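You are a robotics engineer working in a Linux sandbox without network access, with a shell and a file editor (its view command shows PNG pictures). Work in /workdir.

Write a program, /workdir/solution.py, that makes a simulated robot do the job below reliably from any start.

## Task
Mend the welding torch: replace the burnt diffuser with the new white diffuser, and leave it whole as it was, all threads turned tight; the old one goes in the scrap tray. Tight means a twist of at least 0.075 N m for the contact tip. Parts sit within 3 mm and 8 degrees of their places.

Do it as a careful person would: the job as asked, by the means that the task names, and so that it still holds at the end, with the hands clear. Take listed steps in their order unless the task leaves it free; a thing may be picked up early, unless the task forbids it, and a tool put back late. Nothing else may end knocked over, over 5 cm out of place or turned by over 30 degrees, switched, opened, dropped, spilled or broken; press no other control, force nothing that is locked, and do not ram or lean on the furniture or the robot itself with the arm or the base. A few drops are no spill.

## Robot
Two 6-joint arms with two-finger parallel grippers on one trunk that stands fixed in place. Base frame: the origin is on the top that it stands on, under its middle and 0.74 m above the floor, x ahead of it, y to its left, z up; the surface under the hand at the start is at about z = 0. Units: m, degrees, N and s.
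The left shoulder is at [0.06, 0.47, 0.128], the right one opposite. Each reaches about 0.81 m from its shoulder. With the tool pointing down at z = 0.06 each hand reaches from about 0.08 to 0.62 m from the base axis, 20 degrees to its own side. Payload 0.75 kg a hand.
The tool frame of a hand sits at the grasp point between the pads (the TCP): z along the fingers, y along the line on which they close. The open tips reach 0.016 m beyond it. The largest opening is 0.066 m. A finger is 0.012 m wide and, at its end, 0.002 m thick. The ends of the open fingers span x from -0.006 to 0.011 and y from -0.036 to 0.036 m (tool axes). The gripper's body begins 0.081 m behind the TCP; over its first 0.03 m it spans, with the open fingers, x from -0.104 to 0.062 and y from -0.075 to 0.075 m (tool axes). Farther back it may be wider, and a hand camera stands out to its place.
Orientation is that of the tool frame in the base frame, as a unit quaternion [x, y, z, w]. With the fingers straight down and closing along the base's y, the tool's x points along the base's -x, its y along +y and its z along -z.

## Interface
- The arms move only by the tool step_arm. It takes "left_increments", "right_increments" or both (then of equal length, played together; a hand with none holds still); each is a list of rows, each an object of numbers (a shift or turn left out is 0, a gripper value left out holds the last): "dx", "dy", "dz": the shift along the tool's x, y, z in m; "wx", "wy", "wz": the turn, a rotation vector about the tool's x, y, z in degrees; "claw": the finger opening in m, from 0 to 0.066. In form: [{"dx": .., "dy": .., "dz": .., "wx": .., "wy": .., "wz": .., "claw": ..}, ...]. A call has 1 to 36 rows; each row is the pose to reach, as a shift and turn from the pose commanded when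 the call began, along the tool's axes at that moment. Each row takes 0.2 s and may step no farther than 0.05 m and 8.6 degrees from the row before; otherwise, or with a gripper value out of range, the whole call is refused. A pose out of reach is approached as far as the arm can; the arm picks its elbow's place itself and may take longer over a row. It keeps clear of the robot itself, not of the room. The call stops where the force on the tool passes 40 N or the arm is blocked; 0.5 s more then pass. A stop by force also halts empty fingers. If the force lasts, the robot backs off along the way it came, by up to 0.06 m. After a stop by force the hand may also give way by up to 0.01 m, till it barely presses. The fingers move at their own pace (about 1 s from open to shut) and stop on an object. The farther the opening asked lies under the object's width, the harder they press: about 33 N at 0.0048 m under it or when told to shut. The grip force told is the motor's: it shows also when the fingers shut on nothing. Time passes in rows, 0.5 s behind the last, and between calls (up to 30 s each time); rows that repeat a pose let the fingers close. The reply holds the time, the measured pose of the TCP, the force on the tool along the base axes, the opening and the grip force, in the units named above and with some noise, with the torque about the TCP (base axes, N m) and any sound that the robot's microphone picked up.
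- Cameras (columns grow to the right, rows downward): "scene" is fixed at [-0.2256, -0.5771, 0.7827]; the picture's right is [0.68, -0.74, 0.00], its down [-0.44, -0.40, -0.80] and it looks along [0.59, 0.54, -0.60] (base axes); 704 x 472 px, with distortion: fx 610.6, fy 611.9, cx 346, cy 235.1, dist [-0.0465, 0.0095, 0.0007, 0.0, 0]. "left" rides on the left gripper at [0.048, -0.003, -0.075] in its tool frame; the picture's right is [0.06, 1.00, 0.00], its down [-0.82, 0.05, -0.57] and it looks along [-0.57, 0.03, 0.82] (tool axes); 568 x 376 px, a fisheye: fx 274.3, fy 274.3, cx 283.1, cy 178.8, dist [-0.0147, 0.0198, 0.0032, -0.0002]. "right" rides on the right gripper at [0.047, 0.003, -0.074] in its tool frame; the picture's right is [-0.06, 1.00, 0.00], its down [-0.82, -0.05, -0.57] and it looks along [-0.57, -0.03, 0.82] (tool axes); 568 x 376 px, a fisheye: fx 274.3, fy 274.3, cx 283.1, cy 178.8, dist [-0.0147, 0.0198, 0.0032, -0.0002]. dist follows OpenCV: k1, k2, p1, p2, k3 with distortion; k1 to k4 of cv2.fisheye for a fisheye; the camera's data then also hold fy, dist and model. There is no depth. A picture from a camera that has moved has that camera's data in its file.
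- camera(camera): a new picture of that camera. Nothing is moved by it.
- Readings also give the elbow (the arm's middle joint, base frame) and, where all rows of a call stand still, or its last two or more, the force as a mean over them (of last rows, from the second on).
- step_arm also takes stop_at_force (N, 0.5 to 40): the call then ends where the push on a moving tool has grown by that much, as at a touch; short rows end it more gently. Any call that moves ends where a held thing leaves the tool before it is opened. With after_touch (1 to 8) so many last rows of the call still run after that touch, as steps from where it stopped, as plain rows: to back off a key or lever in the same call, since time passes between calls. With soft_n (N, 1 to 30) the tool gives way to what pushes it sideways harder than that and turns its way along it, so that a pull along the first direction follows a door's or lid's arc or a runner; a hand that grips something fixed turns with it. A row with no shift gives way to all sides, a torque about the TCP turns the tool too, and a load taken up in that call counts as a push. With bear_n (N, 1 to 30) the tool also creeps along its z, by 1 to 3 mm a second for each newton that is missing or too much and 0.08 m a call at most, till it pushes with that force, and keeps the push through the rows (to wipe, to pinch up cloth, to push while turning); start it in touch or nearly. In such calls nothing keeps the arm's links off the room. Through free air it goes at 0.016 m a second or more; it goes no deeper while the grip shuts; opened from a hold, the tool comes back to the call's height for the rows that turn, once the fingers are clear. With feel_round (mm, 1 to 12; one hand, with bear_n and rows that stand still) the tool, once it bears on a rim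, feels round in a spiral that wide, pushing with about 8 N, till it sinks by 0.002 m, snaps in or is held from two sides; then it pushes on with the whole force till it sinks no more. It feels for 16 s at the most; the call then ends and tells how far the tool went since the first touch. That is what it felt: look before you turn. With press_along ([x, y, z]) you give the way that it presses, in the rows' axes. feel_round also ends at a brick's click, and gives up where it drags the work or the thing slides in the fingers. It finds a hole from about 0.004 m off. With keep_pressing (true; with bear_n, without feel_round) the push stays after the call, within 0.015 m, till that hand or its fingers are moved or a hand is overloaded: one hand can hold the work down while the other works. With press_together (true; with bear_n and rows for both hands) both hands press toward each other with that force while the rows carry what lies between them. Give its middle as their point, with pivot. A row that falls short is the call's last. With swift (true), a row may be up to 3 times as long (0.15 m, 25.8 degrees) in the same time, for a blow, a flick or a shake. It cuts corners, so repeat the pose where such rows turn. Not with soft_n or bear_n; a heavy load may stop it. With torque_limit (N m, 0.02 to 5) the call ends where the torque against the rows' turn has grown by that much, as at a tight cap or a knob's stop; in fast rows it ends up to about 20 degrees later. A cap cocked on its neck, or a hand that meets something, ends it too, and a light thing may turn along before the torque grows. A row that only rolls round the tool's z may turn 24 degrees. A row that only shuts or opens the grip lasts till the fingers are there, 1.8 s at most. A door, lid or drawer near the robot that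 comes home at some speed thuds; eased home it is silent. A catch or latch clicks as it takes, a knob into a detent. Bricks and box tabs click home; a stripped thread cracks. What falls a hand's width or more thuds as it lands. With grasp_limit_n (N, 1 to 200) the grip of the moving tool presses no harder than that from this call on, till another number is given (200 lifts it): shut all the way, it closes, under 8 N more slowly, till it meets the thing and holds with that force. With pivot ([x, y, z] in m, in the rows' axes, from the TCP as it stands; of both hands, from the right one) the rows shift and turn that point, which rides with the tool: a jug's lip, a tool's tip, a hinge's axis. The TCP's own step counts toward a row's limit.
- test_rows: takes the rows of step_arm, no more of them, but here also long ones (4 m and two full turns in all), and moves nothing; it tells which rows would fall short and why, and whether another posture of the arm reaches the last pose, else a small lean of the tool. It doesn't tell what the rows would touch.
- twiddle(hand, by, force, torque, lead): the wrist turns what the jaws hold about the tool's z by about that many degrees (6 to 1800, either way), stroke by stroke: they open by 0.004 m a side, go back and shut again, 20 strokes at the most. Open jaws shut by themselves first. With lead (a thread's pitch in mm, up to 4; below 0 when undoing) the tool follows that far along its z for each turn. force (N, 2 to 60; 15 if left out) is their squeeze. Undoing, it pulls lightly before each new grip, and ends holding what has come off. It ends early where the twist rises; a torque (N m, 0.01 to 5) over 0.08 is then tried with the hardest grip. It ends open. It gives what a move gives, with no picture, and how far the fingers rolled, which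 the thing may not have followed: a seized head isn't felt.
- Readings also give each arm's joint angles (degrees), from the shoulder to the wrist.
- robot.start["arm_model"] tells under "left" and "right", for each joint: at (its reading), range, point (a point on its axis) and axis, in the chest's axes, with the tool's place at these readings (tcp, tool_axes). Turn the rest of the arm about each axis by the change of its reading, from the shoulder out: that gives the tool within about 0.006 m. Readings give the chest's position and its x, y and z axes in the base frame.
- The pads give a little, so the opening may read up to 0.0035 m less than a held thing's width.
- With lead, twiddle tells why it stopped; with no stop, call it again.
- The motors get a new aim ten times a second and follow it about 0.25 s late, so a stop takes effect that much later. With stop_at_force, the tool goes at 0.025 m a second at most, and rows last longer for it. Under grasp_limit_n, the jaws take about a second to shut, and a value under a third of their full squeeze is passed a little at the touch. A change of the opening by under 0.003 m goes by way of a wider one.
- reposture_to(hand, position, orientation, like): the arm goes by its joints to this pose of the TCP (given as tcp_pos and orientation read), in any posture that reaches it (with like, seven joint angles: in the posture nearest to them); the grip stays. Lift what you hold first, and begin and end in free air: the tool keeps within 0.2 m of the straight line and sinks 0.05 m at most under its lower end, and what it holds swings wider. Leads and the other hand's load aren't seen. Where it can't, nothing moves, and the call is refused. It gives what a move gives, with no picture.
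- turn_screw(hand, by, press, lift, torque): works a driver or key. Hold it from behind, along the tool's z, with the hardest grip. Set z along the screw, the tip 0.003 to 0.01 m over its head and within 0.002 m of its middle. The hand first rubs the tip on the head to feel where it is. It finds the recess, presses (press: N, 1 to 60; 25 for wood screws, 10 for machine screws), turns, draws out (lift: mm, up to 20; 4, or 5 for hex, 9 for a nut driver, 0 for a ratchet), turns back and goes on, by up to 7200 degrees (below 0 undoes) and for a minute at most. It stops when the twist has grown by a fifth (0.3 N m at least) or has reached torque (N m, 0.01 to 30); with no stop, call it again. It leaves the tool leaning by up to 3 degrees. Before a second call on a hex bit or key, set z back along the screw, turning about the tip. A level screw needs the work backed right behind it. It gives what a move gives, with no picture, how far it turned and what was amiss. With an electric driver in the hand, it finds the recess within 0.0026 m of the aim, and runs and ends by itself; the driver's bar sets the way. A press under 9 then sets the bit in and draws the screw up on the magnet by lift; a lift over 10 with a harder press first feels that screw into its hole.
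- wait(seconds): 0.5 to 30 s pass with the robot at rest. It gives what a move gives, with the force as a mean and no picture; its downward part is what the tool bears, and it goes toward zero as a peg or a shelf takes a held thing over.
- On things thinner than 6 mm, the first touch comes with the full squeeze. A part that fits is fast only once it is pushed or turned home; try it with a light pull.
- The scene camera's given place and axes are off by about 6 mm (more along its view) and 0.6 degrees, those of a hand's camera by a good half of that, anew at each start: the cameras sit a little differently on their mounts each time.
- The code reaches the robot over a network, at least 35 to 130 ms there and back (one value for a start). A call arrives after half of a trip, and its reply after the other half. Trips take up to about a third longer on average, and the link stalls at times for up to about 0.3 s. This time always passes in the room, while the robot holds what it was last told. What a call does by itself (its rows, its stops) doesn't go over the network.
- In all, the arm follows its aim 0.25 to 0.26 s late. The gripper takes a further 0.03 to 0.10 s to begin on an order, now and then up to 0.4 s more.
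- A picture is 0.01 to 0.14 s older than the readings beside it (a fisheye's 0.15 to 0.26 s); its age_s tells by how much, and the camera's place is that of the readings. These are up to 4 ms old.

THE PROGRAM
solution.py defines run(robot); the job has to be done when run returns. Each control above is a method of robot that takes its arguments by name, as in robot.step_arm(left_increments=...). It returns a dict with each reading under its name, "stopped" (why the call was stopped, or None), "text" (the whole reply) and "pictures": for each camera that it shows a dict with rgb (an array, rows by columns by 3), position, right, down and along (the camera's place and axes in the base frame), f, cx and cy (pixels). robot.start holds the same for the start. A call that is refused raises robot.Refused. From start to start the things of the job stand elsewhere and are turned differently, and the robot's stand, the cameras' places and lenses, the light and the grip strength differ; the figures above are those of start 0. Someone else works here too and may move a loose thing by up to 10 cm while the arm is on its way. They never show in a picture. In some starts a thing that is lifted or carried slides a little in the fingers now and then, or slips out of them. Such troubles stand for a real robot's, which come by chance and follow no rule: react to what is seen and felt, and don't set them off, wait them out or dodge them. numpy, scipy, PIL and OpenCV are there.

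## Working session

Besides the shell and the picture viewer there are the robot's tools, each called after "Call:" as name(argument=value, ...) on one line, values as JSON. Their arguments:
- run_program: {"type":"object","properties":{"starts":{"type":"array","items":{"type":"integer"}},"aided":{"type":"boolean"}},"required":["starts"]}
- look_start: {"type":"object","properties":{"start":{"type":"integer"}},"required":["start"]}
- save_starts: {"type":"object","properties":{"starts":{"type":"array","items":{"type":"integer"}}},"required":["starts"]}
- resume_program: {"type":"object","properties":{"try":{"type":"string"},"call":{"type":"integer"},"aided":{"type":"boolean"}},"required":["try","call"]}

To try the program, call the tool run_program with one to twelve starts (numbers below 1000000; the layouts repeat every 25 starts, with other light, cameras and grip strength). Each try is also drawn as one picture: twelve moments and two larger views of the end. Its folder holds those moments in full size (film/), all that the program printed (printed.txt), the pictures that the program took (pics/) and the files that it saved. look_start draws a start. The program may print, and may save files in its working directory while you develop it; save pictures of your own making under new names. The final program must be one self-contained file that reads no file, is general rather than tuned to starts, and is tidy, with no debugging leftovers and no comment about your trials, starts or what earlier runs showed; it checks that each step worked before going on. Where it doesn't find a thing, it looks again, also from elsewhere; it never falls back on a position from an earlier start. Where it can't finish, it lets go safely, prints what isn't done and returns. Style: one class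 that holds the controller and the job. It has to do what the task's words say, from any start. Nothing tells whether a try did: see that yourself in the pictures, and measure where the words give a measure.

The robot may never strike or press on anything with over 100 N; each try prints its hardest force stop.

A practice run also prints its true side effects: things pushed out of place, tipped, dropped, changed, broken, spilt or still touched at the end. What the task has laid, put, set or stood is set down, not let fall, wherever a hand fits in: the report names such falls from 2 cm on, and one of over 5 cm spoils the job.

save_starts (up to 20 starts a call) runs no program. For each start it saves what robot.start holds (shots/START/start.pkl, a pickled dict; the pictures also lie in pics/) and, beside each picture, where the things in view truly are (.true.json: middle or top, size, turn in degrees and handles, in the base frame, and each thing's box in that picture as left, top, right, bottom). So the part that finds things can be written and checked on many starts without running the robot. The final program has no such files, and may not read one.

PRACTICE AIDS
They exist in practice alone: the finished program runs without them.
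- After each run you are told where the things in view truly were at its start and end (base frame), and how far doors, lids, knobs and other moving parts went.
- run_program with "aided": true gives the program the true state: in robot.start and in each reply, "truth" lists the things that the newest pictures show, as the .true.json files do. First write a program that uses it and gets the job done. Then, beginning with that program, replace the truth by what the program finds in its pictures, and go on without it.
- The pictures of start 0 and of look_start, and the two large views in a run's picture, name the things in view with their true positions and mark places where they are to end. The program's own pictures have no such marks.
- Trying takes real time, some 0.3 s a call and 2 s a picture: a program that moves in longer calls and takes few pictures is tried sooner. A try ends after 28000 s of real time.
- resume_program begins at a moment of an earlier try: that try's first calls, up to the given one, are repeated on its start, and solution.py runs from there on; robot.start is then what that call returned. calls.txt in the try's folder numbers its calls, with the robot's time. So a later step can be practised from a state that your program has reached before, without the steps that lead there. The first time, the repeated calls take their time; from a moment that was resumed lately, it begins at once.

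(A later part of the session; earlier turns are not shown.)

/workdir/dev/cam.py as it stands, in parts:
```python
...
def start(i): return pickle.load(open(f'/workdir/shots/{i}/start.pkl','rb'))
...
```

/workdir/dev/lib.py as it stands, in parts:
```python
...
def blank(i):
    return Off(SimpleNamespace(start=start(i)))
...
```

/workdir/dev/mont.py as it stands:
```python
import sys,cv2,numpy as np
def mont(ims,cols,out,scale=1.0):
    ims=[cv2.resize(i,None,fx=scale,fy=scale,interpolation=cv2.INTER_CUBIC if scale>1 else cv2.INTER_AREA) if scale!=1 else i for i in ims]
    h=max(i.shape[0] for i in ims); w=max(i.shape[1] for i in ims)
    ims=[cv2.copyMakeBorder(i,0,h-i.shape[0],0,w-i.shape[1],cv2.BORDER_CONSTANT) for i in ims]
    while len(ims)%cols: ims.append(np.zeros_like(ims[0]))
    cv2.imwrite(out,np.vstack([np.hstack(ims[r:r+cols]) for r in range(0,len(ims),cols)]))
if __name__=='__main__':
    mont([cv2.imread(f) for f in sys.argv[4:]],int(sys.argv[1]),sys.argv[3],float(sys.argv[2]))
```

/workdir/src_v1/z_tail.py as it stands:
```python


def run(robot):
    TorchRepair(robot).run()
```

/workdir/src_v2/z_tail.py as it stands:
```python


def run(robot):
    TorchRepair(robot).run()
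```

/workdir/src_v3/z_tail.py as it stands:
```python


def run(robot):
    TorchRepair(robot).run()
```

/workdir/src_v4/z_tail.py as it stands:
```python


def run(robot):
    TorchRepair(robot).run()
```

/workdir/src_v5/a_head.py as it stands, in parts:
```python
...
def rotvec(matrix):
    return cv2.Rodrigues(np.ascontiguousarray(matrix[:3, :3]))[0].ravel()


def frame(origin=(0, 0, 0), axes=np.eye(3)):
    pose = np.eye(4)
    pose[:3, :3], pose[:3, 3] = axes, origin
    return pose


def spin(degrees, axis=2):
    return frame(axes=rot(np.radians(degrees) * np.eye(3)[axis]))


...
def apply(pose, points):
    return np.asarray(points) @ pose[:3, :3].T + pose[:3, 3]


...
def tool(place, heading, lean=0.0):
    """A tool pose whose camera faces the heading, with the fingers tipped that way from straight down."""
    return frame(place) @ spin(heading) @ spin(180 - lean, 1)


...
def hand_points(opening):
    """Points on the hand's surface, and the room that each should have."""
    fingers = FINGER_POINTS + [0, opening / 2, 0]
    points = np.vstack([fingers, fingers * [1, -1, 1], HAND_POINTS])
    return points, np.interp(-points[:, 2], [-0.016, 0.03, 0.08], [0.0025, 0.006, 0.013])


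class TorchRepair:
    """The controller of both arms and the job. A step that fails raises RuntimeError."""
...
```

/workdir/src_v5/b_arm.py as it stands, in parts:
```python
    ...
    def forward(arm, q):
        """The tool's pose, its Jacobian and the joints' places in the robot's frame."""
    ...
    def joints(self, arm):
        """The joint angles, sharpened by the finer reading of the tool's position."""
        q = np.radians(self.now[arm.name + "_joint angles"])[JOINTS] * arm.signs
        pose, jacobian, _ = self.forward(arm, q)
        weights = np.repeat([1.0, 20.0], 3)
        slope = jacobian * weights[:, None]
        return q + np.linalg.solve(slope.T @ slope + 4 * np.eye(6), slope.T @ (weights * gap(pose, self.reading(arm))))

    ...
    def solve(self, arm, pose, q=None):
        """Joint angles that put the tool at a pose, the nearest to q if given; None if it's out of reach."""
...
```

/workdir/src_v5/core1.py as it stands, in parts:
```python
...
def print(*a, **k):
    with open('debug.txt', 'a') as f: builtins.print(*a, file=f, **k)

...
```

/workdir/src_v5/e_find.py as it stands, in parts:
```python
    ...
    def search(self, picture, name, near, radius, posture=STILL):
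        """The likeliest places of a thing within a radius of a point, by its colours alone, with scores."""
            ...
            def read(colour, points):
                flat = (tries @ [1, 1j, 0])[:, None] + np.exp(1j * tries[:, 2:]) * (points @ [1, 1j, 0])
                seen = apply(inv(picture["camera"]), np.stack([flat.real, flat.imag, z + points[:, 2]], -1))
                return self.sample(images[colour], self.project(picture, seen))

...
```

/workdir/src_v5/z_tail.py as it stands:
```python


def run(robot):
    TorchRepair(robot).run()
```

Call:
run_program(starts=[37,38,39,40,41,42,43,44,45,46,47,48])

```text
start 37: the program ran to its end; ended at 633 s after 452 calls; force stops 0; side effects: none; picture: runs/034_start37/film.png
truly, at the start (base frame, m): white diffuser middle [0.438, 0.155, 0.012], turned -164.0 degrees; contact tip middle [0.36, 0.1, 0.163], turned -90.0 degrees; gas nozzle middle [0.36, 0.1, 0.145], turned -90.0 degrees; torch scrap top [0.31, -0.14, 0.004], turned -90.0 degrees
truly, at the end (base frame, m): contact tip middle [0.36, 0.1, 0.163], turned 141.0 degrees; gas nozzle middle [0.36, 0.1, 0.145], turned -89.0 degrees; burnt diffuser middle [0.311, -0.136, 0.016], turned -141.0 degrees; torch scrap top [0.31, -0.14, 0.004], turned -90.0 degrees
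The torch is mended.

start 38: the program ran to its end; ended at 629 s after 429 calls; force stops 0; side effects: none; picture: runs/034_start38/film.png
truly, at the start (base frame, m): white diffuser middle [0.349, 0.047, 0.012], turned -129.0 degrees; contact tip middle [0.26, 0.0, 0.163], turned -90.0 degrees; gas nozzle middle [0.26, 0.0, 0.145], turned -90.0 degrees; torch scrap top [0.21, -0.24, 0.004], turned -90.0 degrees; scrap tray middle [0.21, -0.24, 0.015], turned -90.0 degrees; torch leaflet middle [0.506, 0.097, 0.133], turned -90.0 degrees
truly, at the end (base frame, m): white diffuser middle [0.26, 0.0, 0.137], turned -104.0 degrees; gas nozzle middle [0.26, 0.001, 0.146], turned -97.0 degrees; burnt diffuser middle [0.212, -0.239, 0.016], turned -111.0 degrees; torch scrap top [0.21, -0.24, 0.004], turned -90.0 degrees; scrap tray middle [0.21, -0.24, 0.015], turned -90.0 degrees
The torch is mended.

start 39: the program ran to its end; ended at 631 s after 431 calls; force stops 0; side effects: none; picture: runs/034_start39/film.png
truly, at the start (base frame, m): white diffuser middle [0.257, 0.003, 0.02], turned 95.0 degrees; contact tip middle [0.26, 0.1, 0.163], turned -90.0 degrees; gas nozzle middle [0.26, 0.1, 0.145], turned -90.0 degrees; torch scrap top [0.21, -0.14, 0.004], turned -90.0 degrees; torch leaflet middle [0.429, 0.115, 0.133], turned -93.0 degrees; scrap tray middle [0.21, -0.14, 0.015], turned -90.0 degrees
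truly, at the end (base frame, m): contact tip middle [0.26, 0.1, 0.163], turned 149.0 degrees; gas nozzle middle [0.26, 0.1, 0.145], turned -79.0 degrees; burnt diffuser middle [0.209, -0.137, 0.016], turned -98.0 degrees; torch scrap top [0.21, -0.14, 0.004], turned -90.0 degrees; scrap tray middle [0.21, -0.14, 0.015], turned -90.0 degrees
The torch is mended.

start 40: the program ran to its end; ended at 684 s after 450 calls; force stops 0; side effects: none; picture: runs/034_start40/film.png
truly, at the start (base frame, m): white diffuser middle [0.096, 0.183, 0.012], turned 60.0 degrees; contact tip middle [0.21, 0.05, 0.163], turned -90.0 degrees; gas nozzle middle [0.21, 0.05, 0.145], turned -90.0 degrees; torch scrap top [0.16, -0.19, 0.004], turned -90.0 degrees; torch leaflet middle [0.47, 0.033, 0.133], turned -91.0 degrees; scrap tray middle [0.16, -0.19, 0.015], turned -90.0 degrees
truly, at the end (base frame, m): contact tip middle [0.21, 0.05, 0.163], turned 149.0 degrees; gas nozzle middle [0.21, 0.049, 0.145], turned -84.0 degrees; burnt diffuser middle [0.158, -0.19, 0.016], turned -110.0 degrees; torch scrap top [0.16, -0.19, 0.004], turned -90.0 degrees; scrap tray middle [0.16, -0.19, 0.015], turned -90.0 degrees
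Trouble: the new diffuser is no longer where it was
The torch is mended.

start 41: the program ran to its end; ended at 637 s after 422 calls; force stops 0; side effects: none; picture: runs/034_start41/film.png
truly, at the start (base frame, m): white diffuser middle [0.386, 0.059, 0.012], turned 9.0 degrees; contact tip middle [0.31, 0.0, 0.163], turned -90.0 degrees; gas nozzle middle [0.31, 0.0, 0.145], turned -90.0 degrees; torch scrap top [0.26, -0.24, 0.004], turned -90.0 degrees; scrap tray middle [0.26, -0.24, 0.015], turned -90.0 degrees; torch leaflet middle [0.597, -0.044, 0.133], turned -87.0 degrees
truly, at the end (base frame, m): contact tip middle [0.31, 0.0, 0.163], turned 137.0 degrees; gas nozzle middle [0.31, -0.001, 0.146], turned -73.0 degrees; burnt diffuser middle [0.262, -0.24, 0.016], turned -101.0 degrees; torch scrap top [0.26, -0.24, 0.004], turned -90.0 degrees; scrap tray middle [0.26, -0.24, 0.015], turned -90.0 degrees
The torch is mended.

start 42: the program ran to its end; ended at 668 s after 438 calls; force stops 0; side effects: none; picture: runs/034_start42/film.png
truly, at the start (base frame, m): white diffuser middle [0.297, 0.293, 0.012], turned 52.0 degrees; contact tip middle [0.26, 0.15, 0.163], turned -90.0 degrees; gas nozzle middle [0.26, 0.15, 0.145], turned -90.0 degrees; torch scrap top [0.21, -0.09, 0.004], turned -90.0 degrees; torch leaflet middle [0.478, 0.271, 0.133], turned -106.0 degrees
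truly, at the end (base frame, m): contact tip middle [0.26, 0.15, 0.163], turned 130.0 degrees; gas nozzle middle [0.26, 0.149, 0.145], turned -79.0 degrees; burnt diffuser middle [0.21, -0.088, 0.016], turned -37.0 degrees; torch scrap top [0.21, -0.09, 0.004], turned -90.0 degrees; torch leaflet middle [0.478, 0.271, 0.133], turned -106.0 degrees
The torch is mended.

start 43: the program ran to its end; ended at 693 s after 474 calls; force stops 0; side effects: none; picture: runs/034_start43/film.png
truly, at the start (base frame, m): white diffuser middle [0.281, 0.05, 0.012], turned 22.0 degrees; contact tip middle [0.26, 0.0, 0.163], turned -90.0 degrees; gas nozzle middle [0.26, 0.0, 0.145], turned -90.0 degrees; torch scrap top [0.21, -0.24, 0.004], turned -90.0 degrees; scrap tray middle [0.21, -0.24, 0.015], turned -90.0 degrees; torch leaflet middle [0.54, 0.039, 0.133], turned -90.0 degrees
truly, at the end (base frame, m): white diffuser middle [0.26, 0.0, 0.137], turned -38.0 degrees; gas nozzle middle [0.261, 0.001, 0.145], turned -90.0 degrees; burnt diffuser middle [0.21, -0.238, 0.016], turned -79.0 degrees; torch scrap top [0.21, -0.24, 0.004], turned -90.0 degrees; scrap tray middle [0.21, -0.24, 0.015], turned -90.0 degrees
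The torch is mended.

start 44: the program ran to its end; ended at 724 s after 487 calls; force stops 0; side effects: none; picture: runs/034_start44/film.png
truly, at the start (base frame, m): white diffuser middle [0.264, 0.22, 0.012], turned -4.0 degrees; gas nozzle middle [0.36, 0.05, 0.145], turned -90.0 degrees; torch scrap top [0.31, -0.19, 0.004], turned -90.0 degrees; scrap tray middle [0.31, -0.19, 0.015], turned -90.0 degrees; torch leaflet middle [0.55, 0.161, 0.133], turned -91.0 degrees
truly, at the end (base frame, m): white diffuser middle [0.36, 0.05, 0.137], turned -89.0 degrees; contact tip middle [0.36, 0.05, 0.163], turned 143.0 degrees; gas nozzle middle [0.36, 0.05, 0.146], turned -89.0 degrees; burnt diffuser middle [0.31, -0.191, 0.016], turned -101.0 degrees; torch scrap top [0.31, -0.19, 0.004], turned -90.0 degrees; scrap tray middle [0.31, -0.19, 0.015], turned -90.0 degrees
Trouble: the right arm was stopped
The torch is mended.

start 45: the program ran to its end; ended at 719 s after 468 calls; force stops 0; side effects: none; picture: runs/034_start45/film.png
truly, at the start (base frame, m): white diffuser middle [0.344, 0.162, 0.012], turned -3.0 degrees; contact tip middle [0.31, 0.05, 0.163], turned -90.0 degrees; gas nozzle middle [0.31, 0.05, 0.145], turned -90.0 degrees; torch scrap top [0.26, -0.19, 0.004], turned -90.0 degrees; scrap tray middle [0.26, -0.19, 0.015], turned -90.0 degrees; torch leaflet middle [0.522, 0.129, 0.133], turned -96.0 degrees
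truly, at the end (base frame, m): contact tip middle [0.31, 0.05, 0.163], turned 142.0 degrees; gas nozzle middle [0.31, 0.05, 0.146], turned -87.0 degrees; burnt diffuser middle [0.26, -0.188, 0.016], turned -99.0 degrees; torch scrap top [0.26, -0.19, 0.004], turned -90.0 degrees; scrap tray middle [0.26, -0.19, 0.015], turned -90.0 degrees
Trouble: the new diffuser is no longer where it was
The torch is mended.

start 46: the program ran to its end; ended at 608 s after 433 calls; force stops 0; side effects: none; picture: runs/034_start46/film.png
truly, at the start (base frame, m): white diffuser middle [0.273, 0.214, 0.026], turned 166.0 degrees; contact tip middle [0.31, 0.1, 0.163], turned -90.0 degrees; gas nozzle middle [0.31, 0.1, 0.145], turned -90.0 degrees; torch scrap top [0.26, -0.14, 0.004], turned -90.0 degrees; torch leaflet middle [0.484, 0.173, 0.133], turned -88.0 degrees
truly, at the end (base frame, m): contact tip middle [0.31, 0.1, 0.163], turned 146.0 degrees; gas nozzle middle [0.31, 0.1, 0.145], turned -102.0 degrees; burnt diffuser middle [0.262, -0.137, 0.016], turned -99.0 degrees; torch scrap top [0.26, -0.14, 0.004], turned -90.0 degrees; torch leaflet middle [0.484, 0.173, 0.133], turned -88.0 degrees
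The torch is mended.

start 47: the program ran to its end; ended at 234 s after 83 calls; force stops 0; side effects: none; picture: runs/034_start47/film.png
truly, at the start (base frame, m): white diffuser middle [0.165, 0.305, 0.012], turned -153.0 degrees; contact tip middle [0.26, 0.15, 0.163], turned -90.0 degrees; gas nozzle middle [0.26, 0.15, 0.145], turned -90.0 degrees; torch scrap top [0.21, -0.09, 0.004], turned -90.0 degrees; torch leaflet middle [0.52, 0.217, 0.133], turned -94.0 degrees
truly, at the end (base frame, m): contact tip middle [0.26, 0.15, 0.163], turned -90.0 degrees; gas nozzle middle [0.26, 0.15, 0.145], turned -90.0 degrees; torch scrap top [0.21, -0.09, 0.004], turned -90.0 degrees; torch leaflet middle [0.52, 0.217, 0.133], turned -94.0 degrees
Trouble: the left arm was stopped
Trouble: the left arm was stopped
Trouble: the left arm was stopped
Trouble: the left arm was stopped
Trouble: the left arm was stopped
Not done: the new diffuser isn't on; the tip isn't tightened; the nozzle isn't back on; the old diffuser isn't in the tray

start 48: the program ran to its end; ended at 664 s after 435 calls; force stops 0; side effects: none; picture: runs/034_start48/film.png
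truly, at the start (base frame, m): white diffuser middle [0.322, 0.154, 0.012], turned 158.0 degrees; contact tip middle [0.26, 0.1, 0.163], turned -90.0 degrees; gas nozzle middle [0.26, 0.1, 0.145], turned -90.0 degrees; torch scrap top [0.21, -0.14, 0.004], turned -90.0 degrees; torch leaflet middle [0.501, 0.126, 0.133], turned -82.0 degrees
truly, at the end (base frame, m): contact tip middle [0.26, 0.1, 0.163], turned 141.0 degrees; gas nozzle middle [0.26, 0.1, 0.146], turned -90.0 degrees; burnt diffuser middle [0.208, -0.138, 0.016], turned -89.0 degrees; torch scrap top [0.21, -0.14, 0.004], turned -90.0 degrees; scrap tray middle [0.21, -0.14, 0.015], turned -90.0 degrees
The torch is mended.
```

```bash
cd /workdir; ls runs/034_start47 runs/034_start47/pics; cut -c1-200 runs/034_start47/calls.txt | sed -n 1,90p
```

```text
runs/034_start47:
calls.txt
film
film.png
pics
printed.txt
solution.py

runs/034_start47/pics:
000_left.json
000_left.png
000_right.json
000_right.png
000_scene.json
000_scene.png
008_left.json
008_left.png
012_left.json
012_left.png
016_left.json
016_left.png
022_right.json
022_right.png
025_right.json
025_right.png
029_right.json
029_right.png
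1 0.8 s reposture_to
2 1.5 s reposture_to
3 3.0 s step_arm
4 4.6 s step_arm
5 8.3 s step_arm
6 9.3 s wait
7 9.3 s camera
8 13.2 s step_arm
9 14.2 s wait
10 14.2 s camera
11 21.3 s step_arm
12 22.4 s wait
13 22.4 s camera
14 30.0 s step_arm
15 35.0 s step_arm
16 36.0 s wait
17 36.1 s camera
18 38.9 s step_arm
19 39.9 s wait
20 39.9 s camera
21 47.5 s step_arm
22 48.6 s wait
23 48.6 s camera
24 80.5 s step_arm
25 85.0 s step_arm
26 85.8 s reposture_to
27 86.5 s reposture_to
28 87.6 s wait
29 88.3 s step_arm
30 89.5 s step_arm
31 90.6 s step_arm
32 91.8 s step_arm
33 92.9 s step_arm
34 93.9 s wait
35 94.7 s reposture_to
36 95.4 s reposture_to
37 119.6 s step_arm
38 120.3 s reposture_to
39 121.1 s reposture_to
40 122.1 s wait
41 122.9 s step_arm
42 124.0 s step_arm
43 125.2 s step_arm
44 126.3 s step_arm
45 127.4 s step_arm
46 128.5 s wait
47 129.2 s reposture_to
48 130.0 s reposture_to
49 153.8 s step_arm
50 154.6 s reposture_to
51 155.3 s reposture_to
52 156.4 s wait
53 157.1 s step_arm
54 158.3 s step_arm
55 159.4 s step_arm
56 160.6 s step_arm
57 161.7 s step_arm
58 162.8 s wait
59 163.5 s reposture_to
60 164.3 s reposture_to
61 187.7 s step_arm
62 188.4 s reposture_to
63 189.2 s reposture_to
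64 190.2 s wait
65 190.9 s step_arm
66 192.1 s step_arm
67 193.2 s step_arm
68 194.4 s step_arm
69 195.5 s step_arm
70 196.6 s wait
71 197.3 s reposture_to
72 198.1 s reposture_to
73 220.9 s step_arm
74 221.7 s reposture_to
75 222.4 s reposture_to
76 223.4 s wait
77 224.2 s step_arm
78 225.3 s step_arm
79 226.5 s step_arm
80 227.6 s step_arm
81 228.8 s step_arm
82 229.8 s wait
83 234.3 s step_arm
```

View /workdir/runs/034_start47/film.png

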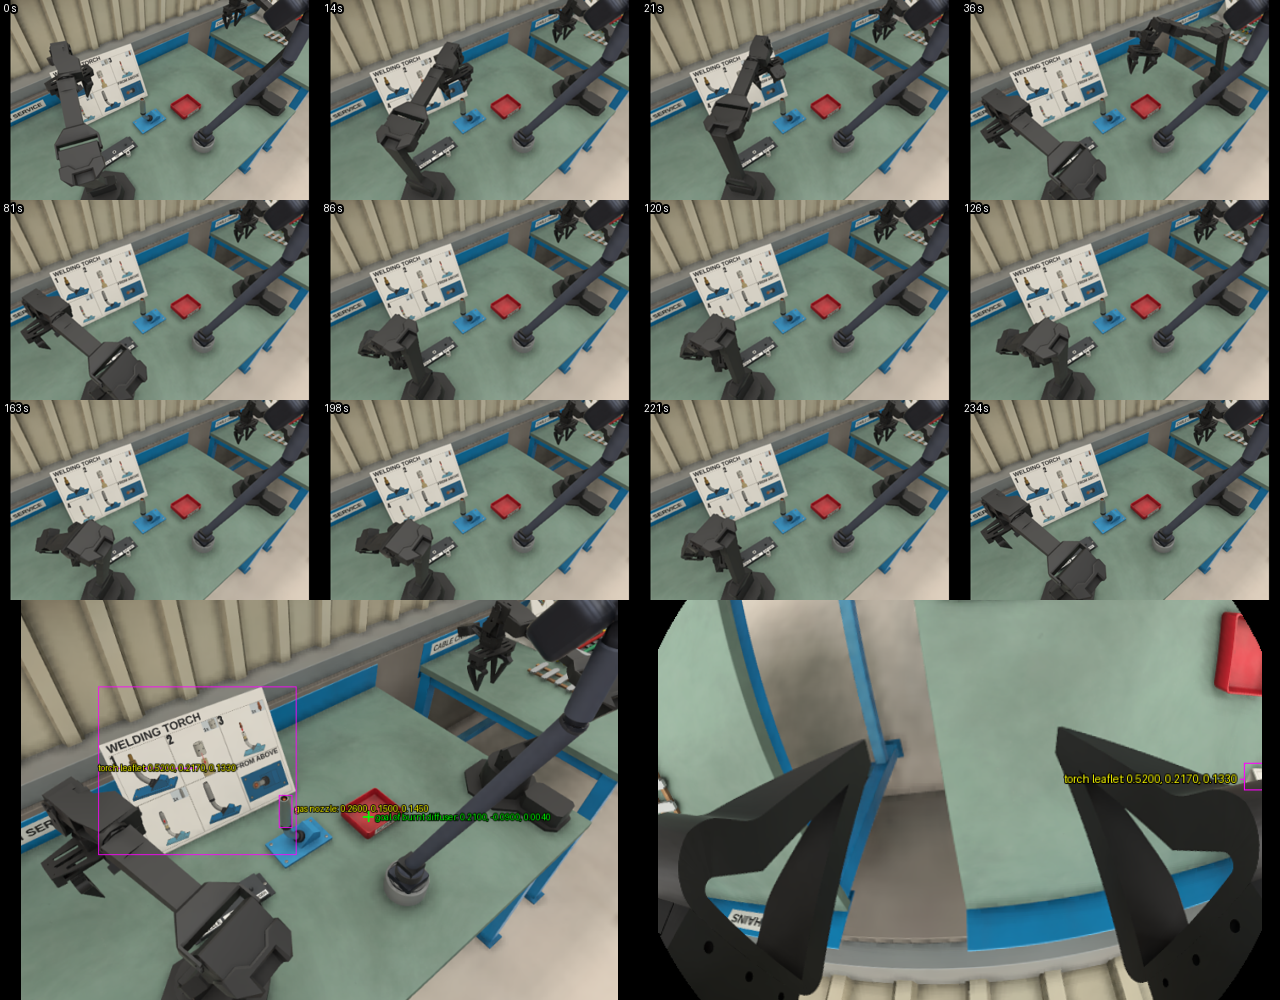

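```bash
cd /workdir && python3 dev/build.py dev && cut -c1-60 runs/034_start44/calls.txt | grep -n reposture | head -20
```

```text
1670 lines
1:1 1.3 s reposture_to
2:2 2.1 s reposture_to
90:90 166.3 s reposture_to
91:91 167.0 s reposture_to
106:106 183.7 s reposture_to
107:107 184.4 s reposture_to
384:384 595.7 s reposture_to
385:385 596.5 s reposture_to
393:393 603.1 s reposture_to
394:394 603.9 s reposture_to
```

Call:
run_program(starts=[47,44], aided=true)

```text
start 47: the program ran to its end; ended at 809 s after 589 calls; force stops 0; side effects: none; picture: runs/035_start47/film.png
truly, at the start (base frame, m): white diffuser middle [0.165, 0.305, 0.012], turned -153.0 degrees; contact tip middle [0.26, 0.15, 0.163], turned -90.0 degrees; gas nozzle middle [0.26, 0.15, 0.145], turned -90.0 degrees; torch scrap top [0.21, -0.09, 0.004], turned -90.0 degrees; torch leaflet middle [0.52, 0.217, 0.133], turned -94.0 degrees
truly, at the end (base frame, m): contact tip middle [0.26, 0.15, 0.163], turned 150.0 degrees; gas nozzle middle [0.26, 0.15, 0.145], turned -93.0 degrees; burnt diffuser middle [0.21, -0.089, 0.016], turned -49.0 degrees; torch scrap top [0.21, -0.09, 0.004], turned -90.0 degrees
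The torch is mended.

start 44: the program ran to its end; ended at 727 s after 481 calls; force stops 0; side effects: none; picture: runs/035_start44/film.png
truly, at the start (base frame, m): white diffuser middle [0.264, 0.22, 0.012], turned -4.0 degrees; gas nozzle middle [0.36, 0.05, 0.145], turned -90.0 degrees; torch scrap top [0.31, -0.19, 0.004], turned -90.0 degrees; scrap tray middle [0.31, -0.19, 0.015], turned -90.0 degrees; torch leaflet middle [0.55, 0.161, 0.133], turned -91.0 degrees
truly, at the end (base frame, m): white diffuser middle [0.36, 0.049, 0.137], turned -82.0 degrees; contact tip middle [0.36, 0.05, 0.163], turned 149.0 degrees; gas nozzle middle [0.36, 0.05, 0.145], turned -87.0 degrees; burnt diffuser middle [0.311, -0.189, 0.016], turned -100.0 degrees; torch scrap top [0.31, -0.19, 0.004], turned -90.0 degrees; scrap tray middle [0.31, -0.19, 0.015], turned -90.0 degrees
The torch is mended.
```

```bash
cd /workdir && cat > solution.py <<'E'
def run(robot):
    print(robot.start["text"]); print(robot.start["stopped"])
E
```

```text
(no output)
```

Call:
resume_program(try="034_start47", call=25, aided=true)

```text
start 47: the program ran to its end; ended at 85 s after 0 calls; force stops 0; side effects: none; picture: runs/036_start47/film.png
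truly, at the start (base frame, m): white diffuser middle [0.165, 0.305, 0.012], turned -153.0 degrees; contact tip middle [0.26, 0.15, 0.163], turned -90.0 degrees; gas nozzle middle [0.26, 0.15, 0.145], turned -90.0 degrees; torch scrap top [0.21, -0.09, 0.004], turned -90.0 degrees; torch leaflet middle [0.52, 0.217, 0.133], turned -94.0 degrees
truly, at the end (base frame, m): white diffuser middle [0.165, 0.305, 0.012], turned -153.0 degrees; contact tip middle [0.26, 0.15, 0.163], turned -90.0 degrees; gas nozzle middle [0.26, 0.15, 0.145], turned -90.0 degrees; torch scrap top [0.21, -0.09, 0.004], turned -90.0 degrees; torch leaflet middle [0.52, 0.217, 0.133], turned -94.0 degrees
time_s: 85.0
left_tcp_pos: [0.2102, 0.4289, 0.0848]
left_orientation: [0.689, 0.579, -0.382, 0.21]
left_wrist_force: [0.9, 1.0, 4.6]
left_wrist_torque: [-0.13, 0.14, -0.11]
left_grip_width: 0.058
left_gripper_force: 0.1
left_joint angles: [-26.9, -5.3, 0.0, 143.5, 31.7, 85.8, -142.3]
left_elbow: [0.088, 0.4841, 0.4321]
left hand out of reach, approached as far as the arm can: row 19 (row 19: the arm would meet the robot's body; short by 0.006 m and 4.0 degrees)
right_tcp_pos: [0.2356, -0.5172, 0.2591]
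right_orientation: [-0.005, 0.999, -0.037, -0.002]
right_wrist_force: [4.5, -0.7, 2.8]
right_wrist_torque: [0.0, -0.14, -0.01]
right_grip_width: 0.066
right_gripper_force: 0.1
right_joint angles: [-10.4, -33.7, 0.0, 114.5, -4.3, 98.6, -11.6]
right_elbow: [-0.0549, -0.4491, 0.4111]
left joints allow a turn about the tool's z of: [30.0, -310.0]
chest position: [-0.0, 0.0001, 0.1281]
chest axes: [[1.0, 0.0, 0.0], [0.0, 1.0, 0.0], [0.0, 0.0, 1.0]]
None
```

Call:
resume_program(try="034_start44", call=89, aided=true)

```text
start 44: the program ran to its end; ended at 166 s after 0 calls; force stops 0; side effects: torch nozzle is still touched; picture: runs/037_start44/film.png
truly, at the start (base frame, m): white diffuser middle [0.264, 0.22, 0.012], turned -4.0 degrees; gas nozzle middle [0.36, 0.05, 0.145], turned -90.0 degrees; torch scrap top [0.31, -0.19, 0.004], turned -90.0 degrees; scrap tray middle [0.31, -0.19, 0.015], turned -90.0 degrees; torch leaflet middle [0.55, 0.161, 0.133], turned -91.0 degrees
truly, at the end (base frame, m): white diffuser middle [0.24, 0.063, 0.012], turned -72.0 degrees; gas nozzle middle [0.36, 0.05, 0.15], turned -89.0 degrees; torch scrap top [0.31, -0.19, 0.004], turned -90.0 degrees; torch leaflet middle [0.55, 0.161, 0.133], turned -91.0 degrees; scrap tray middle [0.31, -0.19, 0.015], turned -90.0 degrees
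time_s: 165.5
left_tcp_pos: [0.2298, 0.5147, 0.262]
left_orientation: [-0.041, 0.999, 0.011, -0.008]
left_wrist_force: [2.2, -1.0, 2.2]
left_mean force: [1.24, 0.89, -0.06]
left_wrist_torque: [0.0, 0.13, 0.01]
left_grip_width: 0.0333
left_gripper_force: 0.1
left_joint angles: [-13.1, -33.8, 0.0, 114.0, -1.4, 100.6, -8.8]
left_elbow: [-0.0542, 0.4431, 0.4101]
right_tcp_pos: [0.3601, 0.0507, 0.1602]
right_orientation: [-0.516, 0.809, 0.127, 0.25]
right_wrist_force: [-1.0, -1.4, 0.2]
right_mean force: [11.74, 19.9, -13.8]
right_wrist_torque: [0.13, -0.16, -0.02]
right_grip_width: 0.0264
right_gripper_force: 32.8
right_joint angles: [60.2, 28.5, 0.0, 68.1, -0.6, 50.9, -4.7]
right_elbow: [0.157, -0.2998, 0.3631]
right joints allow a turn about the tool's z of: [180.0, -170.0]
chest position: [0.0001, 0.0, 0.128]
chest axes: [[1.0, 0.0, 0.0], [0.0, 1.0, 0.0], [0.0, 0.0, 1.0]]
stops so far: 1
stopped in row 3 (right hand): the arm was blocked; the commanded pose is now the measured one
stopped in row 3 (right hand): the arm was blocked; the commanded pose is now the measured one
```

```bash
cd /workdir
cat > dev/e20.py <<'E'
def run(robot):
    job = TorchRepair(robot); rng = np.random.default_rng(int(os.getcwd().split("start")[-1])); out = []
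    print(robot.start["arm_model"]["left"]["range"])
    t0 = time.time()
    for arm in job.arms:
        q0 = job.joints(arm); n = 0
        while n < 230:
            az, r, z = rng.uniform(-1.9, 1.9), rng.uniform(0.08, 0.26), rng.uniform(0.015, 0.2) if rng.random() < 0.8 else rng.uniform(0.2, 0.33)
            place = arm.points[1] * [1, 1, 0] + [r * np.cos(az), r * np.sin(az), z]
            pose = tool(place, rng.uniform(0, 360), rng.uniform(0, 66)) @ spin(rng.uniform(0, 360))
            q = job.solve(arm, pose)
            if q is None or apply(pose, hand_points(0.066)[0])[:, 2].min() < 0.003: continue
            n += 1
            qs = q0 + (q - q0) * np.r_[np.linspace(0, 0.5, 9)[1:], np.linspace(0.5, 1, 29)[1:]][:, None]
            rows = []
            for a in qs:
                c = inv(arm.aim) @ job.forward(arm, a)[0]
                rows.append(dict(zip(("dx", "dy", "dz", "wx", "wy", "wz"), np.r_[c[:3, 3], np.degrees(rotvec(c))].tolist())))
            try: rep = robot.test_rows(**{arm.name + "_increments": rows}); text = rep["text"]
            except robot.Refused as e: text = "REFUSED " + str(e)
            out.append(dict(arm=arm.name, qs=qs, text=text))
            if len(out) < 4: print(text)
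        pickle.dump(out, open("probe.pkl", "wb"))
    print(len(out), time.time() - t0)
E
python3 dev/build.py dev dev/e20.py
```

```text
1695 lines
```

Call:
run_program(starts=[47], aided=true)

```text
start 47: the program ran to its end; ended at 22 s after 460 calls; force stops 0; side effects: none; picture: runs/038_start47/film.png
truly, at the start (base frame, m): white diffuser middle [0.165, 0.305, 0.012], turned -153.0 degrees; contact tip middle [0.26, 0.15, 0.163], turned -90.0 degrees; gas nozzle middle [0.26, 0.15, 0.145], turned -90.0 degrees; torch scrap top [0.21, -0.09, 0.004], turned -90.0 degrees; torch leaflet middle [0.52, 0.217, 0.133], turned -94.0 degrees
truly, at the end (base frame, m): white diffuser middle [0.165, 0.305, 0.012], turned -153.0 degrees; contact tip middle [0.26, 0.15, 0.163], turned -90.0 degrees; gas nozzle middle [0.26, 0.15, 0.145], turned -90.0 degrees; torch scrap top [0.21, -0.09, 0.004], turned -90.0 degrees; torch leaflet middle [0.52, 0.217, 0.133], turned -94.0 degrees
[[-175.0, 175.0], [-104.0, 70.0], [0.0, 0.0], [2.0, 178.0], [-175.0, 175.0], [-105.0, 126.0], [-175.0, 175.0]]
every row is in reach
every row is in reach
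left hand would fall short: row 18, 19, 20, 21, 22, 23, 24, 25, 26, 27, 28, 29, 30, 31, 32, 33, 34, 35, 36 (row 18: joint 6 at its end (1 is at the shoulder); short by 0.004 m and 104.0 degrees; another posture of the arm reaches the last pose)
460 110.1921238899231
```

```bash
cd /workdir && cat > dev/t18.py <<'E'
exec(open('/workdir/dev/lib.py').read())
import re,collections
P=pickle.load(open('runs/038_start47/probe.pkl','rb'))
c=collections.Counter()
for p in P:
    m=re.search(r'\(row (\d+): ([^;]*);',p['text'])
    c[m[2] if m else p['text'][:40]]+=1
print(c)
v=blank(0)
k=0
for p in P:
    m=re.search(r'\(row (\d+): ([^;]*);',p['text'])
    if m and 'body' in m[2] and k<25:
        k+=1; print(p['arm'],np.degrees(p['qs'][int(m[1])-1]).round(), p['text'][-150:-1].split('(row')[-1][:90])
a=v.arms[0]; print(a.points,a.at,a.axes)
E
python3 dev/t18.py
```

```text
Counter({'every row is in reach': 347, "the arm would meet the robot's body": 59, 'joint 6 at its end (1 is at the shoulder)': 54})
left [ -16.  -64.  140.   17.  118. -111.] 7 m and 3.0 degrees; no clear posture reaches the last pose from here; it does with the to
left [  6. -34. 147.  17.  77.   2.]  25: the arm would meet the robot's body; short by 0.004 m and 0.0 degrees; no clear postu
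left [-50. -40. 150.  -1.  71. -90.]  31: the arm would meet the robot's body; short by 0.009 m and 1.0 degrees; no clear postu
left [ 13. -42. 151.  13.  72.  16.] 07 m and 0.0 degrees; no clear posture reaches the last pose from here; it does with the t
left [ 17. -34. 148.  -1.  70. -40.]  33: the arm would meet the robot's body; short by 0.007 m and 1.0 degrees; no clear postu
left [-32. -44. 158.  53.  76. 116.] 3 m and 3.0 degrees; no clear posture reaches the last pose from here; it does with the to
left [162. -34. 149.  31. 117.  68.] 4 m and 1.0 degrees; no clear posture reaches the last pose from here; it does with the to
left [-34. -14. 151.  35.  86.  31.] 07 m and 3.0 degrees; no clear posture reaches the last pose from here; it does with the t
left [-72. -30. 159. -10.  35. -92.] 06 m and 1.0 degrees; no clear posture reaches the last pose from here; it does with the t
left [ 85. -30. 160. -29.  43. -35.] 009 m and 4.0 degrees; no clear posture reaches the last pose from here; it does with the 
left [ 31. -35. 146. -20.  99. -70.]  21: the arm would meet the robot's body; short by 0.006 m and 2.0 degrees; no clear postu
left [ 54.  -4. 138. -16.  91. 138.]  29: the arm would meet the robot's body; short by 0.005 m and 2.0 degrees; no clear postu
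left [-19. -36. 157. -11.  55. -17.]  32: the arm would meet the robot's body; short by 0.01 m and 0.0 degrees; no clear postur
left [-150.   -8.  155.   57.   67. -153.]  m and 4.0 degrees; no clear posture reaches the last pose from here; it does with the too
left [106. -30. 148. -17.  91.   2.]  34: the arm would meet the robot's body; short by 0.006 m and 3.0 degrees; no clear postu
left [ 37. -29. 159.  50.  57.  70.] 4 m and 1.0 degrees; no clear posture reaches the last pose from here; it does with the to
left [ 29. -30. 147. -13.  90. -98.]  35: the arm would meet the robot's body; short by 0.006 m and 3.0 degrees; no clear postu
left [ 10.  -9. 141. -16.  87. 119.] 08 m and 3.0 degrees; no clear posture reaches the last pose from here; it does with the t
left [ 99. -11. 168. -89.  47. 159.]  m and 2.0 degrees; no clear posture reaches the last pose from here; it does with the too
left [-87. -33. 156.  -0.  48.  82.]  m and 1.0 degrees; no clear posture reaches the last pose from here; it does with the too
left [ 54. -26. 151.   0.  57. 110.] 03 m and 1.0 degrees; no clear posture reaches the last pose from here; it does with the t
left [ -42.  -40.  158.  -44.   74. -118.]  m and 2.0 degrees; no clear posture reaches the last pose from here; it does with the too
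left [-23. -28. 158.  30.  63. -35.]  m and 1.0 degrees; no clear posture reaches the last pose from here; it does with the too
left [ 66. -58. 159.  16.  63.  89.]  27: the arm would meet the robot's body; short by 0.008 m and 1.0 degrees; no clear postu
left [-39.  -6. 150. -41.  87. -28.] 6 m and 1.0 degrees; no clear posture reaches the last pose from here; it does with the to
[[0.06   0.4701 0.08  ]
 [0.06   0.4701 0.128 ]
 [0.0863 0.4503 0.4321]
 [0.2361 0.3376 0.5018]
 [0.311  0.2812 0.5366]
 [0.3102 0.282  0.4318]] [ 0.6451 -0.0881  1.3034 -0.0009  1.9368  0.6435] [[ 0.      0.     -1.    ]
 [ 0.6013  0.7991  0.    ]
 [ 0.6013  0.7991  0.    ]
 [-0.7491  0.5636 -0.3482]
 [ 0.601   0.7992  0.0008]
 [ 0.0078 -0.0069  0.9999]]
```

```bash
cd /workdir && cat > dev/t18.py <<'E'
exec(open('/workdir/dev/lib.py').read())
import re,collections
P=pickle.load(open('runs/038_start47/probe.pkl','rb'))
v=blank(0); A={a.name:a for a in v.arms}
k=0
for p in P:
    m=re.search(r'\(row (\d+): ([^;]*);',p['text'])
    if m and 'joint' in m[2] and k<16:
        k+=1; i=int(m[1])-1; a=A[p['arm']]; P0=v.forward(a,2*p['qs'][0]-p['qs'][1])[0]
        ang=[np.degrees(norm(rotvec(inv(P0)@v.forward(a,p['qs'][j])[0]))).round() for j in (i-1,i)]
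        print(p['arm'],i,np.degrees(p['qs'][i]).round(), ang, p['text'].split('shoulder);')[-1][:40])
# distance of hand points to the upper arm line and base axis at the boundary
rows=[]
for p in P:
    m=re.search(r'\(row (\d+): ([^;]*);',p['text']); a=A[p['arm']]
    n=int(m[1])-1 if m else 36
    rows+=[(a,q,0) for q in p['qs'][max(0,n-6):n]]
    if m and 'body' in m[2]: rows.append((a,p['qs'][n],1))
pickle.dump([(a.name,q,l) for a,q,l in rows],open('dev/selfc.pkl','wb'))
def segd(pts,a,b):
    t=np.clip((pts-a)@(b-a)/((b-a)@(b-a)),0,1); return norm(pts-a-t[:,None]*(b-a),axis=1),t
for a,q,l in [r for r in rows if r[2]][:60]:
    pose,_,J=v.forward(a,q); h=hand_points(0.066)[0]; H=apply(pose,h)
    # in the frame of the turret
    T=inv(frame(a.points[1]*[1,1,0])@spin(-np.degrees(q[0])*(1 if a.name=='left' else -1)))
    d1,t=segd(H,J[1]*[1,1,0],J[1]); d2,t2=segd(H,J[1],J[2])
    i,j=d1.argmin(),d2.argmin()
    print(np.degrees(q).round().astype(int),'axis %.0f'%(d1[i]*1e3),(apply(T,H[i])*1e3).round(),(h[i]*1e3).round(),'| upper %.0f t%.2f'%(d2[j]*1e3,t2[j]),(h[j]*1e3).round())
E
python3 dev/t18.py
```

```text
left 17 [104. -15. 124. -30. 103. -74.] [np.float64(175.0), np.float64(180.0)]  short by 0.004 m and 104.0 degrees; ano
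left 32 [-59. -40. 146.  -9.  88. 122.] [np.float64(177.0), np.float64(180.0)]  short by 0.002 m and 76.0 degrees; no c
left 19 [-61.   9. 107.   7. 106. 123.] [np.float64(180.0), np.float64(176.0)]  short by 0.004 m and 71.0 degrees; anot
left 20 [ 90.  -2. 125. -32.  92. -84.] [np.float64(179.0), np.float64(177.0)]  short by 0.003 m and 96.0 degrees; anot
left 33 [-84.  11. 103.   2. 112.  96.] [np.float64(178.0), np.float64(179.0)]  short by 0.004 m and 100.0 degrees; ano
left 17 [ 88. -19. 131. -15.  92. -92.] [np.float64(178.0), np.float64(178.0)]  short by 0.003 m and 95.0 degrees; no c
left 18 [ 89. -21. 116. -13. 111. -95.] [np.float64(177.0), np.float64(179.0)]  short by 0.003 m and 95.0 degrees; anot
left 31 [-72. -32. 133.  18.  78. 106.] [np.float64(178.0), np.float64(178.0)]  short by 0.002 m and 68.0 degrees; anot
left 25 [-57. -32. 124.   7.  91. 127.] [np.float64(180.0), np.float64(176.0)]  short by 0.002 m and 57.0 degrees; anot
left 34 [-44. -58. 141.  22.  72. 135.] [np.float64(178.0), np.float64(179.0)]  short by 0.003 m and 26.0 degrees; anot
left 17 [-82. -21. 116.  28.  98. 103.] [np.float64(179.0), np.float64(176.0)]  short by 0.003 m and 77.0 degrees; anot
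left 30 [  52.  -19.  136.  -35.  113. -127.] [np.float64(177.0), np.float64(180.0)]  short by 0.002 m and 64.0 degrees; anot
left 34 [  35.  -41.  121.   10.  101. -145.] [np.float64(178.0), np.float64(178.0)]  short by 0.002 m and 42.0 degrees; anot
left 28 [-86. -41. 133.   4.  98.  96.] [np.float64(179.0), np.float64(178.0)]  short by 0.003 m and 93.0 degrees; anot
left 35 [101. -52. 142. -23. 102. -85.] [np.float64(180.0), np.float64(177.0)]  short by 0.001 m and 81.0 degrees; anot
left 31 [  54.    7.  117.   -7.  103. -126.] [np.float64(177.0), np.float64(179.0)]  short by 0.003 m and 71.0 degrees; anot
[ -16  -64  140   17  118 -111] axis 73 [-31. -32. 186.] [  8. -33.  16.] | upper 40 t0.20 [  8. -36.  16.]
[  6 -34 147  17  77   2] axis 91 [ 73. -10. 182.] [ 62.  30. -81.] | upper 89 t0.07 [ 62.  30. -81.]
[-50 -40 150  -1  71 -90] axis 73 [ 59.   2. 171.] [  0. -75. -75.] | upper 73 t0.03 [  0. -75. -75.]
[ 13 -42 151  13  72  16] axis 80 [ 58. -20. 178.] [ 62.  30. -81.] | upper 79 t0.04 [ 62.  30. -81.]
[ 17 -34 148  -1  70 -40] axis 94 [ 86. -30. 151.] [ 24. -63. -58.] | upper 94 t0.00 [ 24. -63. -58.]
[-32 -44 158  53  76 116] axis 34 [ 24. -14. 147.] [-115.    0. -115.] | upper 32 t0.11 [-115.   27. -128.]
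[162 -34 149  31 117  68] axis 71 [ 51.  34. 163.] [-104.   27.  -81.] | upper 41 t0.26 [-22.  58. -39.]
[-34 -14 151  35  86  31] axis 72 [ 63. -26. 149.] [ 12.  75. -75.] | upper 68 t0.09 [ 24.  75. -75.]
[-72 -30 159 -10  35 -92] axis 87 [ 87.  -1. 115.] [ -24.  -75. -105.] | upper 88 t0.00 [ -24.  -75. -105.]
[ 85 -30 160 -29  43 -35] axis 77 [ 76.  12. 116.] [  24.  -75. -105.] | upper 78 t0.00 [  24.  -75. -105.]
[ 31 -35 146 -20  99 -70] axis 54 [ 28.  35. 159.] [-13. -48. -12.] | upper 50 t0.09 [-18. -54. -26.]
[ 54  -4 138 -16  91 138] axis 91 [84. 34. 90.] [-2. 36. 16.] | upper 95 t0.00 [-10.  45.  -5.]
[-19 -36 157 -11  55 -17] axis 70 [ 67.  14. 142.] [ 62. -30. -94.] | upper 70 t0.00 [ 62. -30. -94.]
[-150   -8  155   57   67 -153] axis 102 [ 91. -47. 116.] [   0.  -75. -105.] | upper 103 t0.01 [ -12.  -75. -105.]
[106 -30 148 -17  91   2] axis 62 [ 60.  18. 102.] [ 11. -42.   2.] | upper 65 t0.00 [ 14. -48. -12.]
[ 37 -29 159  50  57  70] axis 86 [ 65. -55. 141.] [ -24.   75. -105.] | upper 86 t0.00 [ -24.   75. -105.]
[ 29 -30 147 -13  90 -98] axis 55 [ 40.  33. 147.] [-15. -51. -19.] | upper 55 t0.04 [-18. -54. -26.]
[ 10  -9 141 -16  87 119] axis 86 [78. 35. 84.] [ 8. 36. 16.] | upper 90 t0.00 [  1.  48. -12.]
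[ 99 -11 168 -89  47 159] axis 99 [69. 72. 70.] [  24.   75. -105.] | upper 115 t0.00 [  24.   75. -105.]
[-87 -33 156   0  48  82] axis 81 [ 78. -12. 144.] [  24.   75. -105.] | upper 81 t0.00 [  24.   75. -105.]
[ 54 -26 151   0  57 110] axis 87 [ 87.  -4. 131.] [-24.  75. -75.] | upper 87 t0.00 [-24.  75. -75.]
[ -42  -40  158  -44   74 -118] axis 25 [ 16.  10. 144.] [-115.  -14. -103.] | upper 24 t0.02 [-115.  -14. -103.]
[-23 -28 158  30  63 -35] axis 74 [ 70. -22. 117.] [ 62.  15. -81.] | upper 74 t0.00 [ 62.  15. -94.]
[ 66 -58 159  16  63  89] axis 41 [ 37. -15. 140.] [-24.  75. -75.] | upper 41 t0.00 [-24.  75. -75.]
[-39  -6 150 -41  87 -28] axis 82 [ 71.  37. 142.] [ 12. -75. -75.] | upper 77 t0.10 [ 24. -75. -75.]
[ 96   8 152 -56  76 159] axis 103 [93. 45. 71.] [ 24.  75. -90.] | upper 103 t0.08 [ -24.   75. -105.]
[-86   6 135  -1  96 -51] axis 80 [ 79. -14.  96.] [  8. -36.  16.] | upper 86 t0.00 [  8. -36.  16.]
[  4 -50 157  31  87 -56] axis 50 [ 30. -18. 164.] [ 62.   0. -81.] | upper 49 t0.07 [ 62. -15. -81.]
[ -4 -42 164 -56  54 -96] axis 33 [ 33.  -3. 119.] [-115.  -27. -140.] | upper 34 t0.00 [-115.  -27. -140.]
[-44 -51 153  -5  76  71] axis 45 [ 40.  14. 144.] [ 22.  60. -46.] | upper 45 t0.00 [ 22.  60. -46.]
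[-21   2 132  -8  92 122] axis 109 [108.  12.  88.] [-2. 36. 16.] | upper 116 t0.00 [-5. 39.  9.]
[ 10 -22 155  26  80 106] axis 44 [ 42.  13. 133.] [-104.   27.  -81.] | upper 44 t0.00 [-104.   27.  -81.]
[-89 -36 157  37  78  78] axis 64 [-24.  51. 158.] [-24.  75. -75.] | upper 61 t0.08 [-24.  75. -90.]
[-63 -33 152  25  82  54] axis 60 [-25.  44. 160.] [-12.  75. -75.] | upper 58 t0.06 [  0.  75. -75.]
[-122  -53  153  -32  106   60] axis 60 [-12. -28. 180.] [ 62. -30. -81.] | upper 52 t0.24 [ 62.  30. -81.]
[ 76 -32 146 -11  87 114] axis 60 [-44. -40. 132.] [  1.  48. -12.] | upper 60 t0.00 [  1.  48. -12.]
[ -2 -68 147 -25 104 100] axis 71 [-22.  55. 167.] [12. 45. -5.] | upper 53 t0.18 [ 19.  56. -32.]
[-57 -17 147 -20  74 -93] axis 88 [-59.  65. 137.] [-27. -63. -58.] | upper 86 t0.07 [-24. -75. -75.]
[ 70  -2 154 -48  79  97] axis 89 [-28. -84. 104.] [ 62.  30. -81.] | upper 92 t0.00 [ 62.  30. -94.]
[115 -25 143 -13  86  25] axis 114 [-85.  75.  83.] [  8. -33.  16.] | upper 105 t0.19 [ 62.  30. -81.]
[-48 -33 147  -9  77 -79] axis 76 [-22.  72. 136.] [ -1. -56. -32.] | upper 76 t0.00 [ -1. -56. -32.]
[-92 -51 153   6  72  62] axis 55 [-35.  -2. 170.] [ 24.  75. -75.] | upper 54 t0.03 [ 24.  75. -75.]
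[ 31 -28 154   8  51  35] axis 99 [ 19. -96. 140.] [ 62.  30. -94.] | upper 99 t0.00 [ 62.  30. -94.]
[ -16  -11  146   22   93 -121] axis 61 [ 61.   3. 126.] [ 16. -51. -19.] | upper 61 t0.00 [ 16. -51. -19.]
[ 32 -47 149 -14  90  88] axis 43 [ 37. -10. 149.] [ 16.  51. -19.] | upper 43 t0.01 [ 16.  51. -19.]
[  55  -38  156  -37  109 -110] axis 32 [-23.  -6. 150.] [-104.   27.  -81.] | upper 21 t0.22 [-104.  -27.  -81.]
[ 60 -49 156   3  62 -69] axis 53 [-34. -36. 146.] [ 24. -75. -75.] | upper 53 t0.00 [ 24. -75. -75.]
[  5 -43 149 -22  97  92] axis 62 [ 19.  46. 165.] [ 16.  51. -19.] | upper 53 t0.13 [ 20.  58. -39.]
[ 93 -43 150 -15  80  -9] axis 76 [-74.  19. 136.] [ 20. -58. -39.] | upper 72 t0.09 [ 62. -30. -81.]
[ 33 -56 151 -13  86 151] axis 41 [ 17. -34. 142.] [-18.  54. -26.] | upper 41 t0.00 [-18.  54. -26.]
[ -2 -37 153   2  63  26] axis 73 [ 69.  -2. 151.] [ 62.  30. -81.] | upper 73 t0.00 [ 62.  30. -81.]
[ -34  -35  153   -1   58 -121] axis 77 [  9.  76. 138.] [-24. -75. -75.] | upper 77 t0.00 [-24. -75. -75.]
[ 40  -3 148 -49  72 -89] axis 91 [ 25. -87.  85.] [-115.  -27.  -90.] | upper 101 t0.00 [-115.  -27.  -90.]
[ 37  -9 153 -34  88 -58] axis 57 [ 33. -42. 146.] [-24. -75. -75.] | upper 53 t0.07 [-24. -75. -75.]
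[ -19  -20  160   53   68 -139] axis 69 [ 69.   7. 119.] [  24.  -75. -105.] | upper 70 t0.00 [  24.  -75. -105.]
[-71 -47 155 -10  62 -72] axis 58 [-50.  23. 147.] [ 12. -75. -75.] | upper 58 t0.00 [ 12. -75. -75.]
[-38 -20 142  -9  95  58] axis 68 [-31.  60. 125.] [ 8. 36. 16.] | upper 68 t0.00 [ 8. 36. 16.]
[  2 -56 155  29  79 158] axis 36 [ -5.  -8. 162.] [-104.  -27.  -81.] | upper 18 t0.13 [-115.  -27.  -90.]
[ 86 -46 154 -14  74  58] axis 59 [-46.  -2. 164.] [ 62.  30. -81.] | upper 59 t0.01 [ 62.  30. -81.]
```

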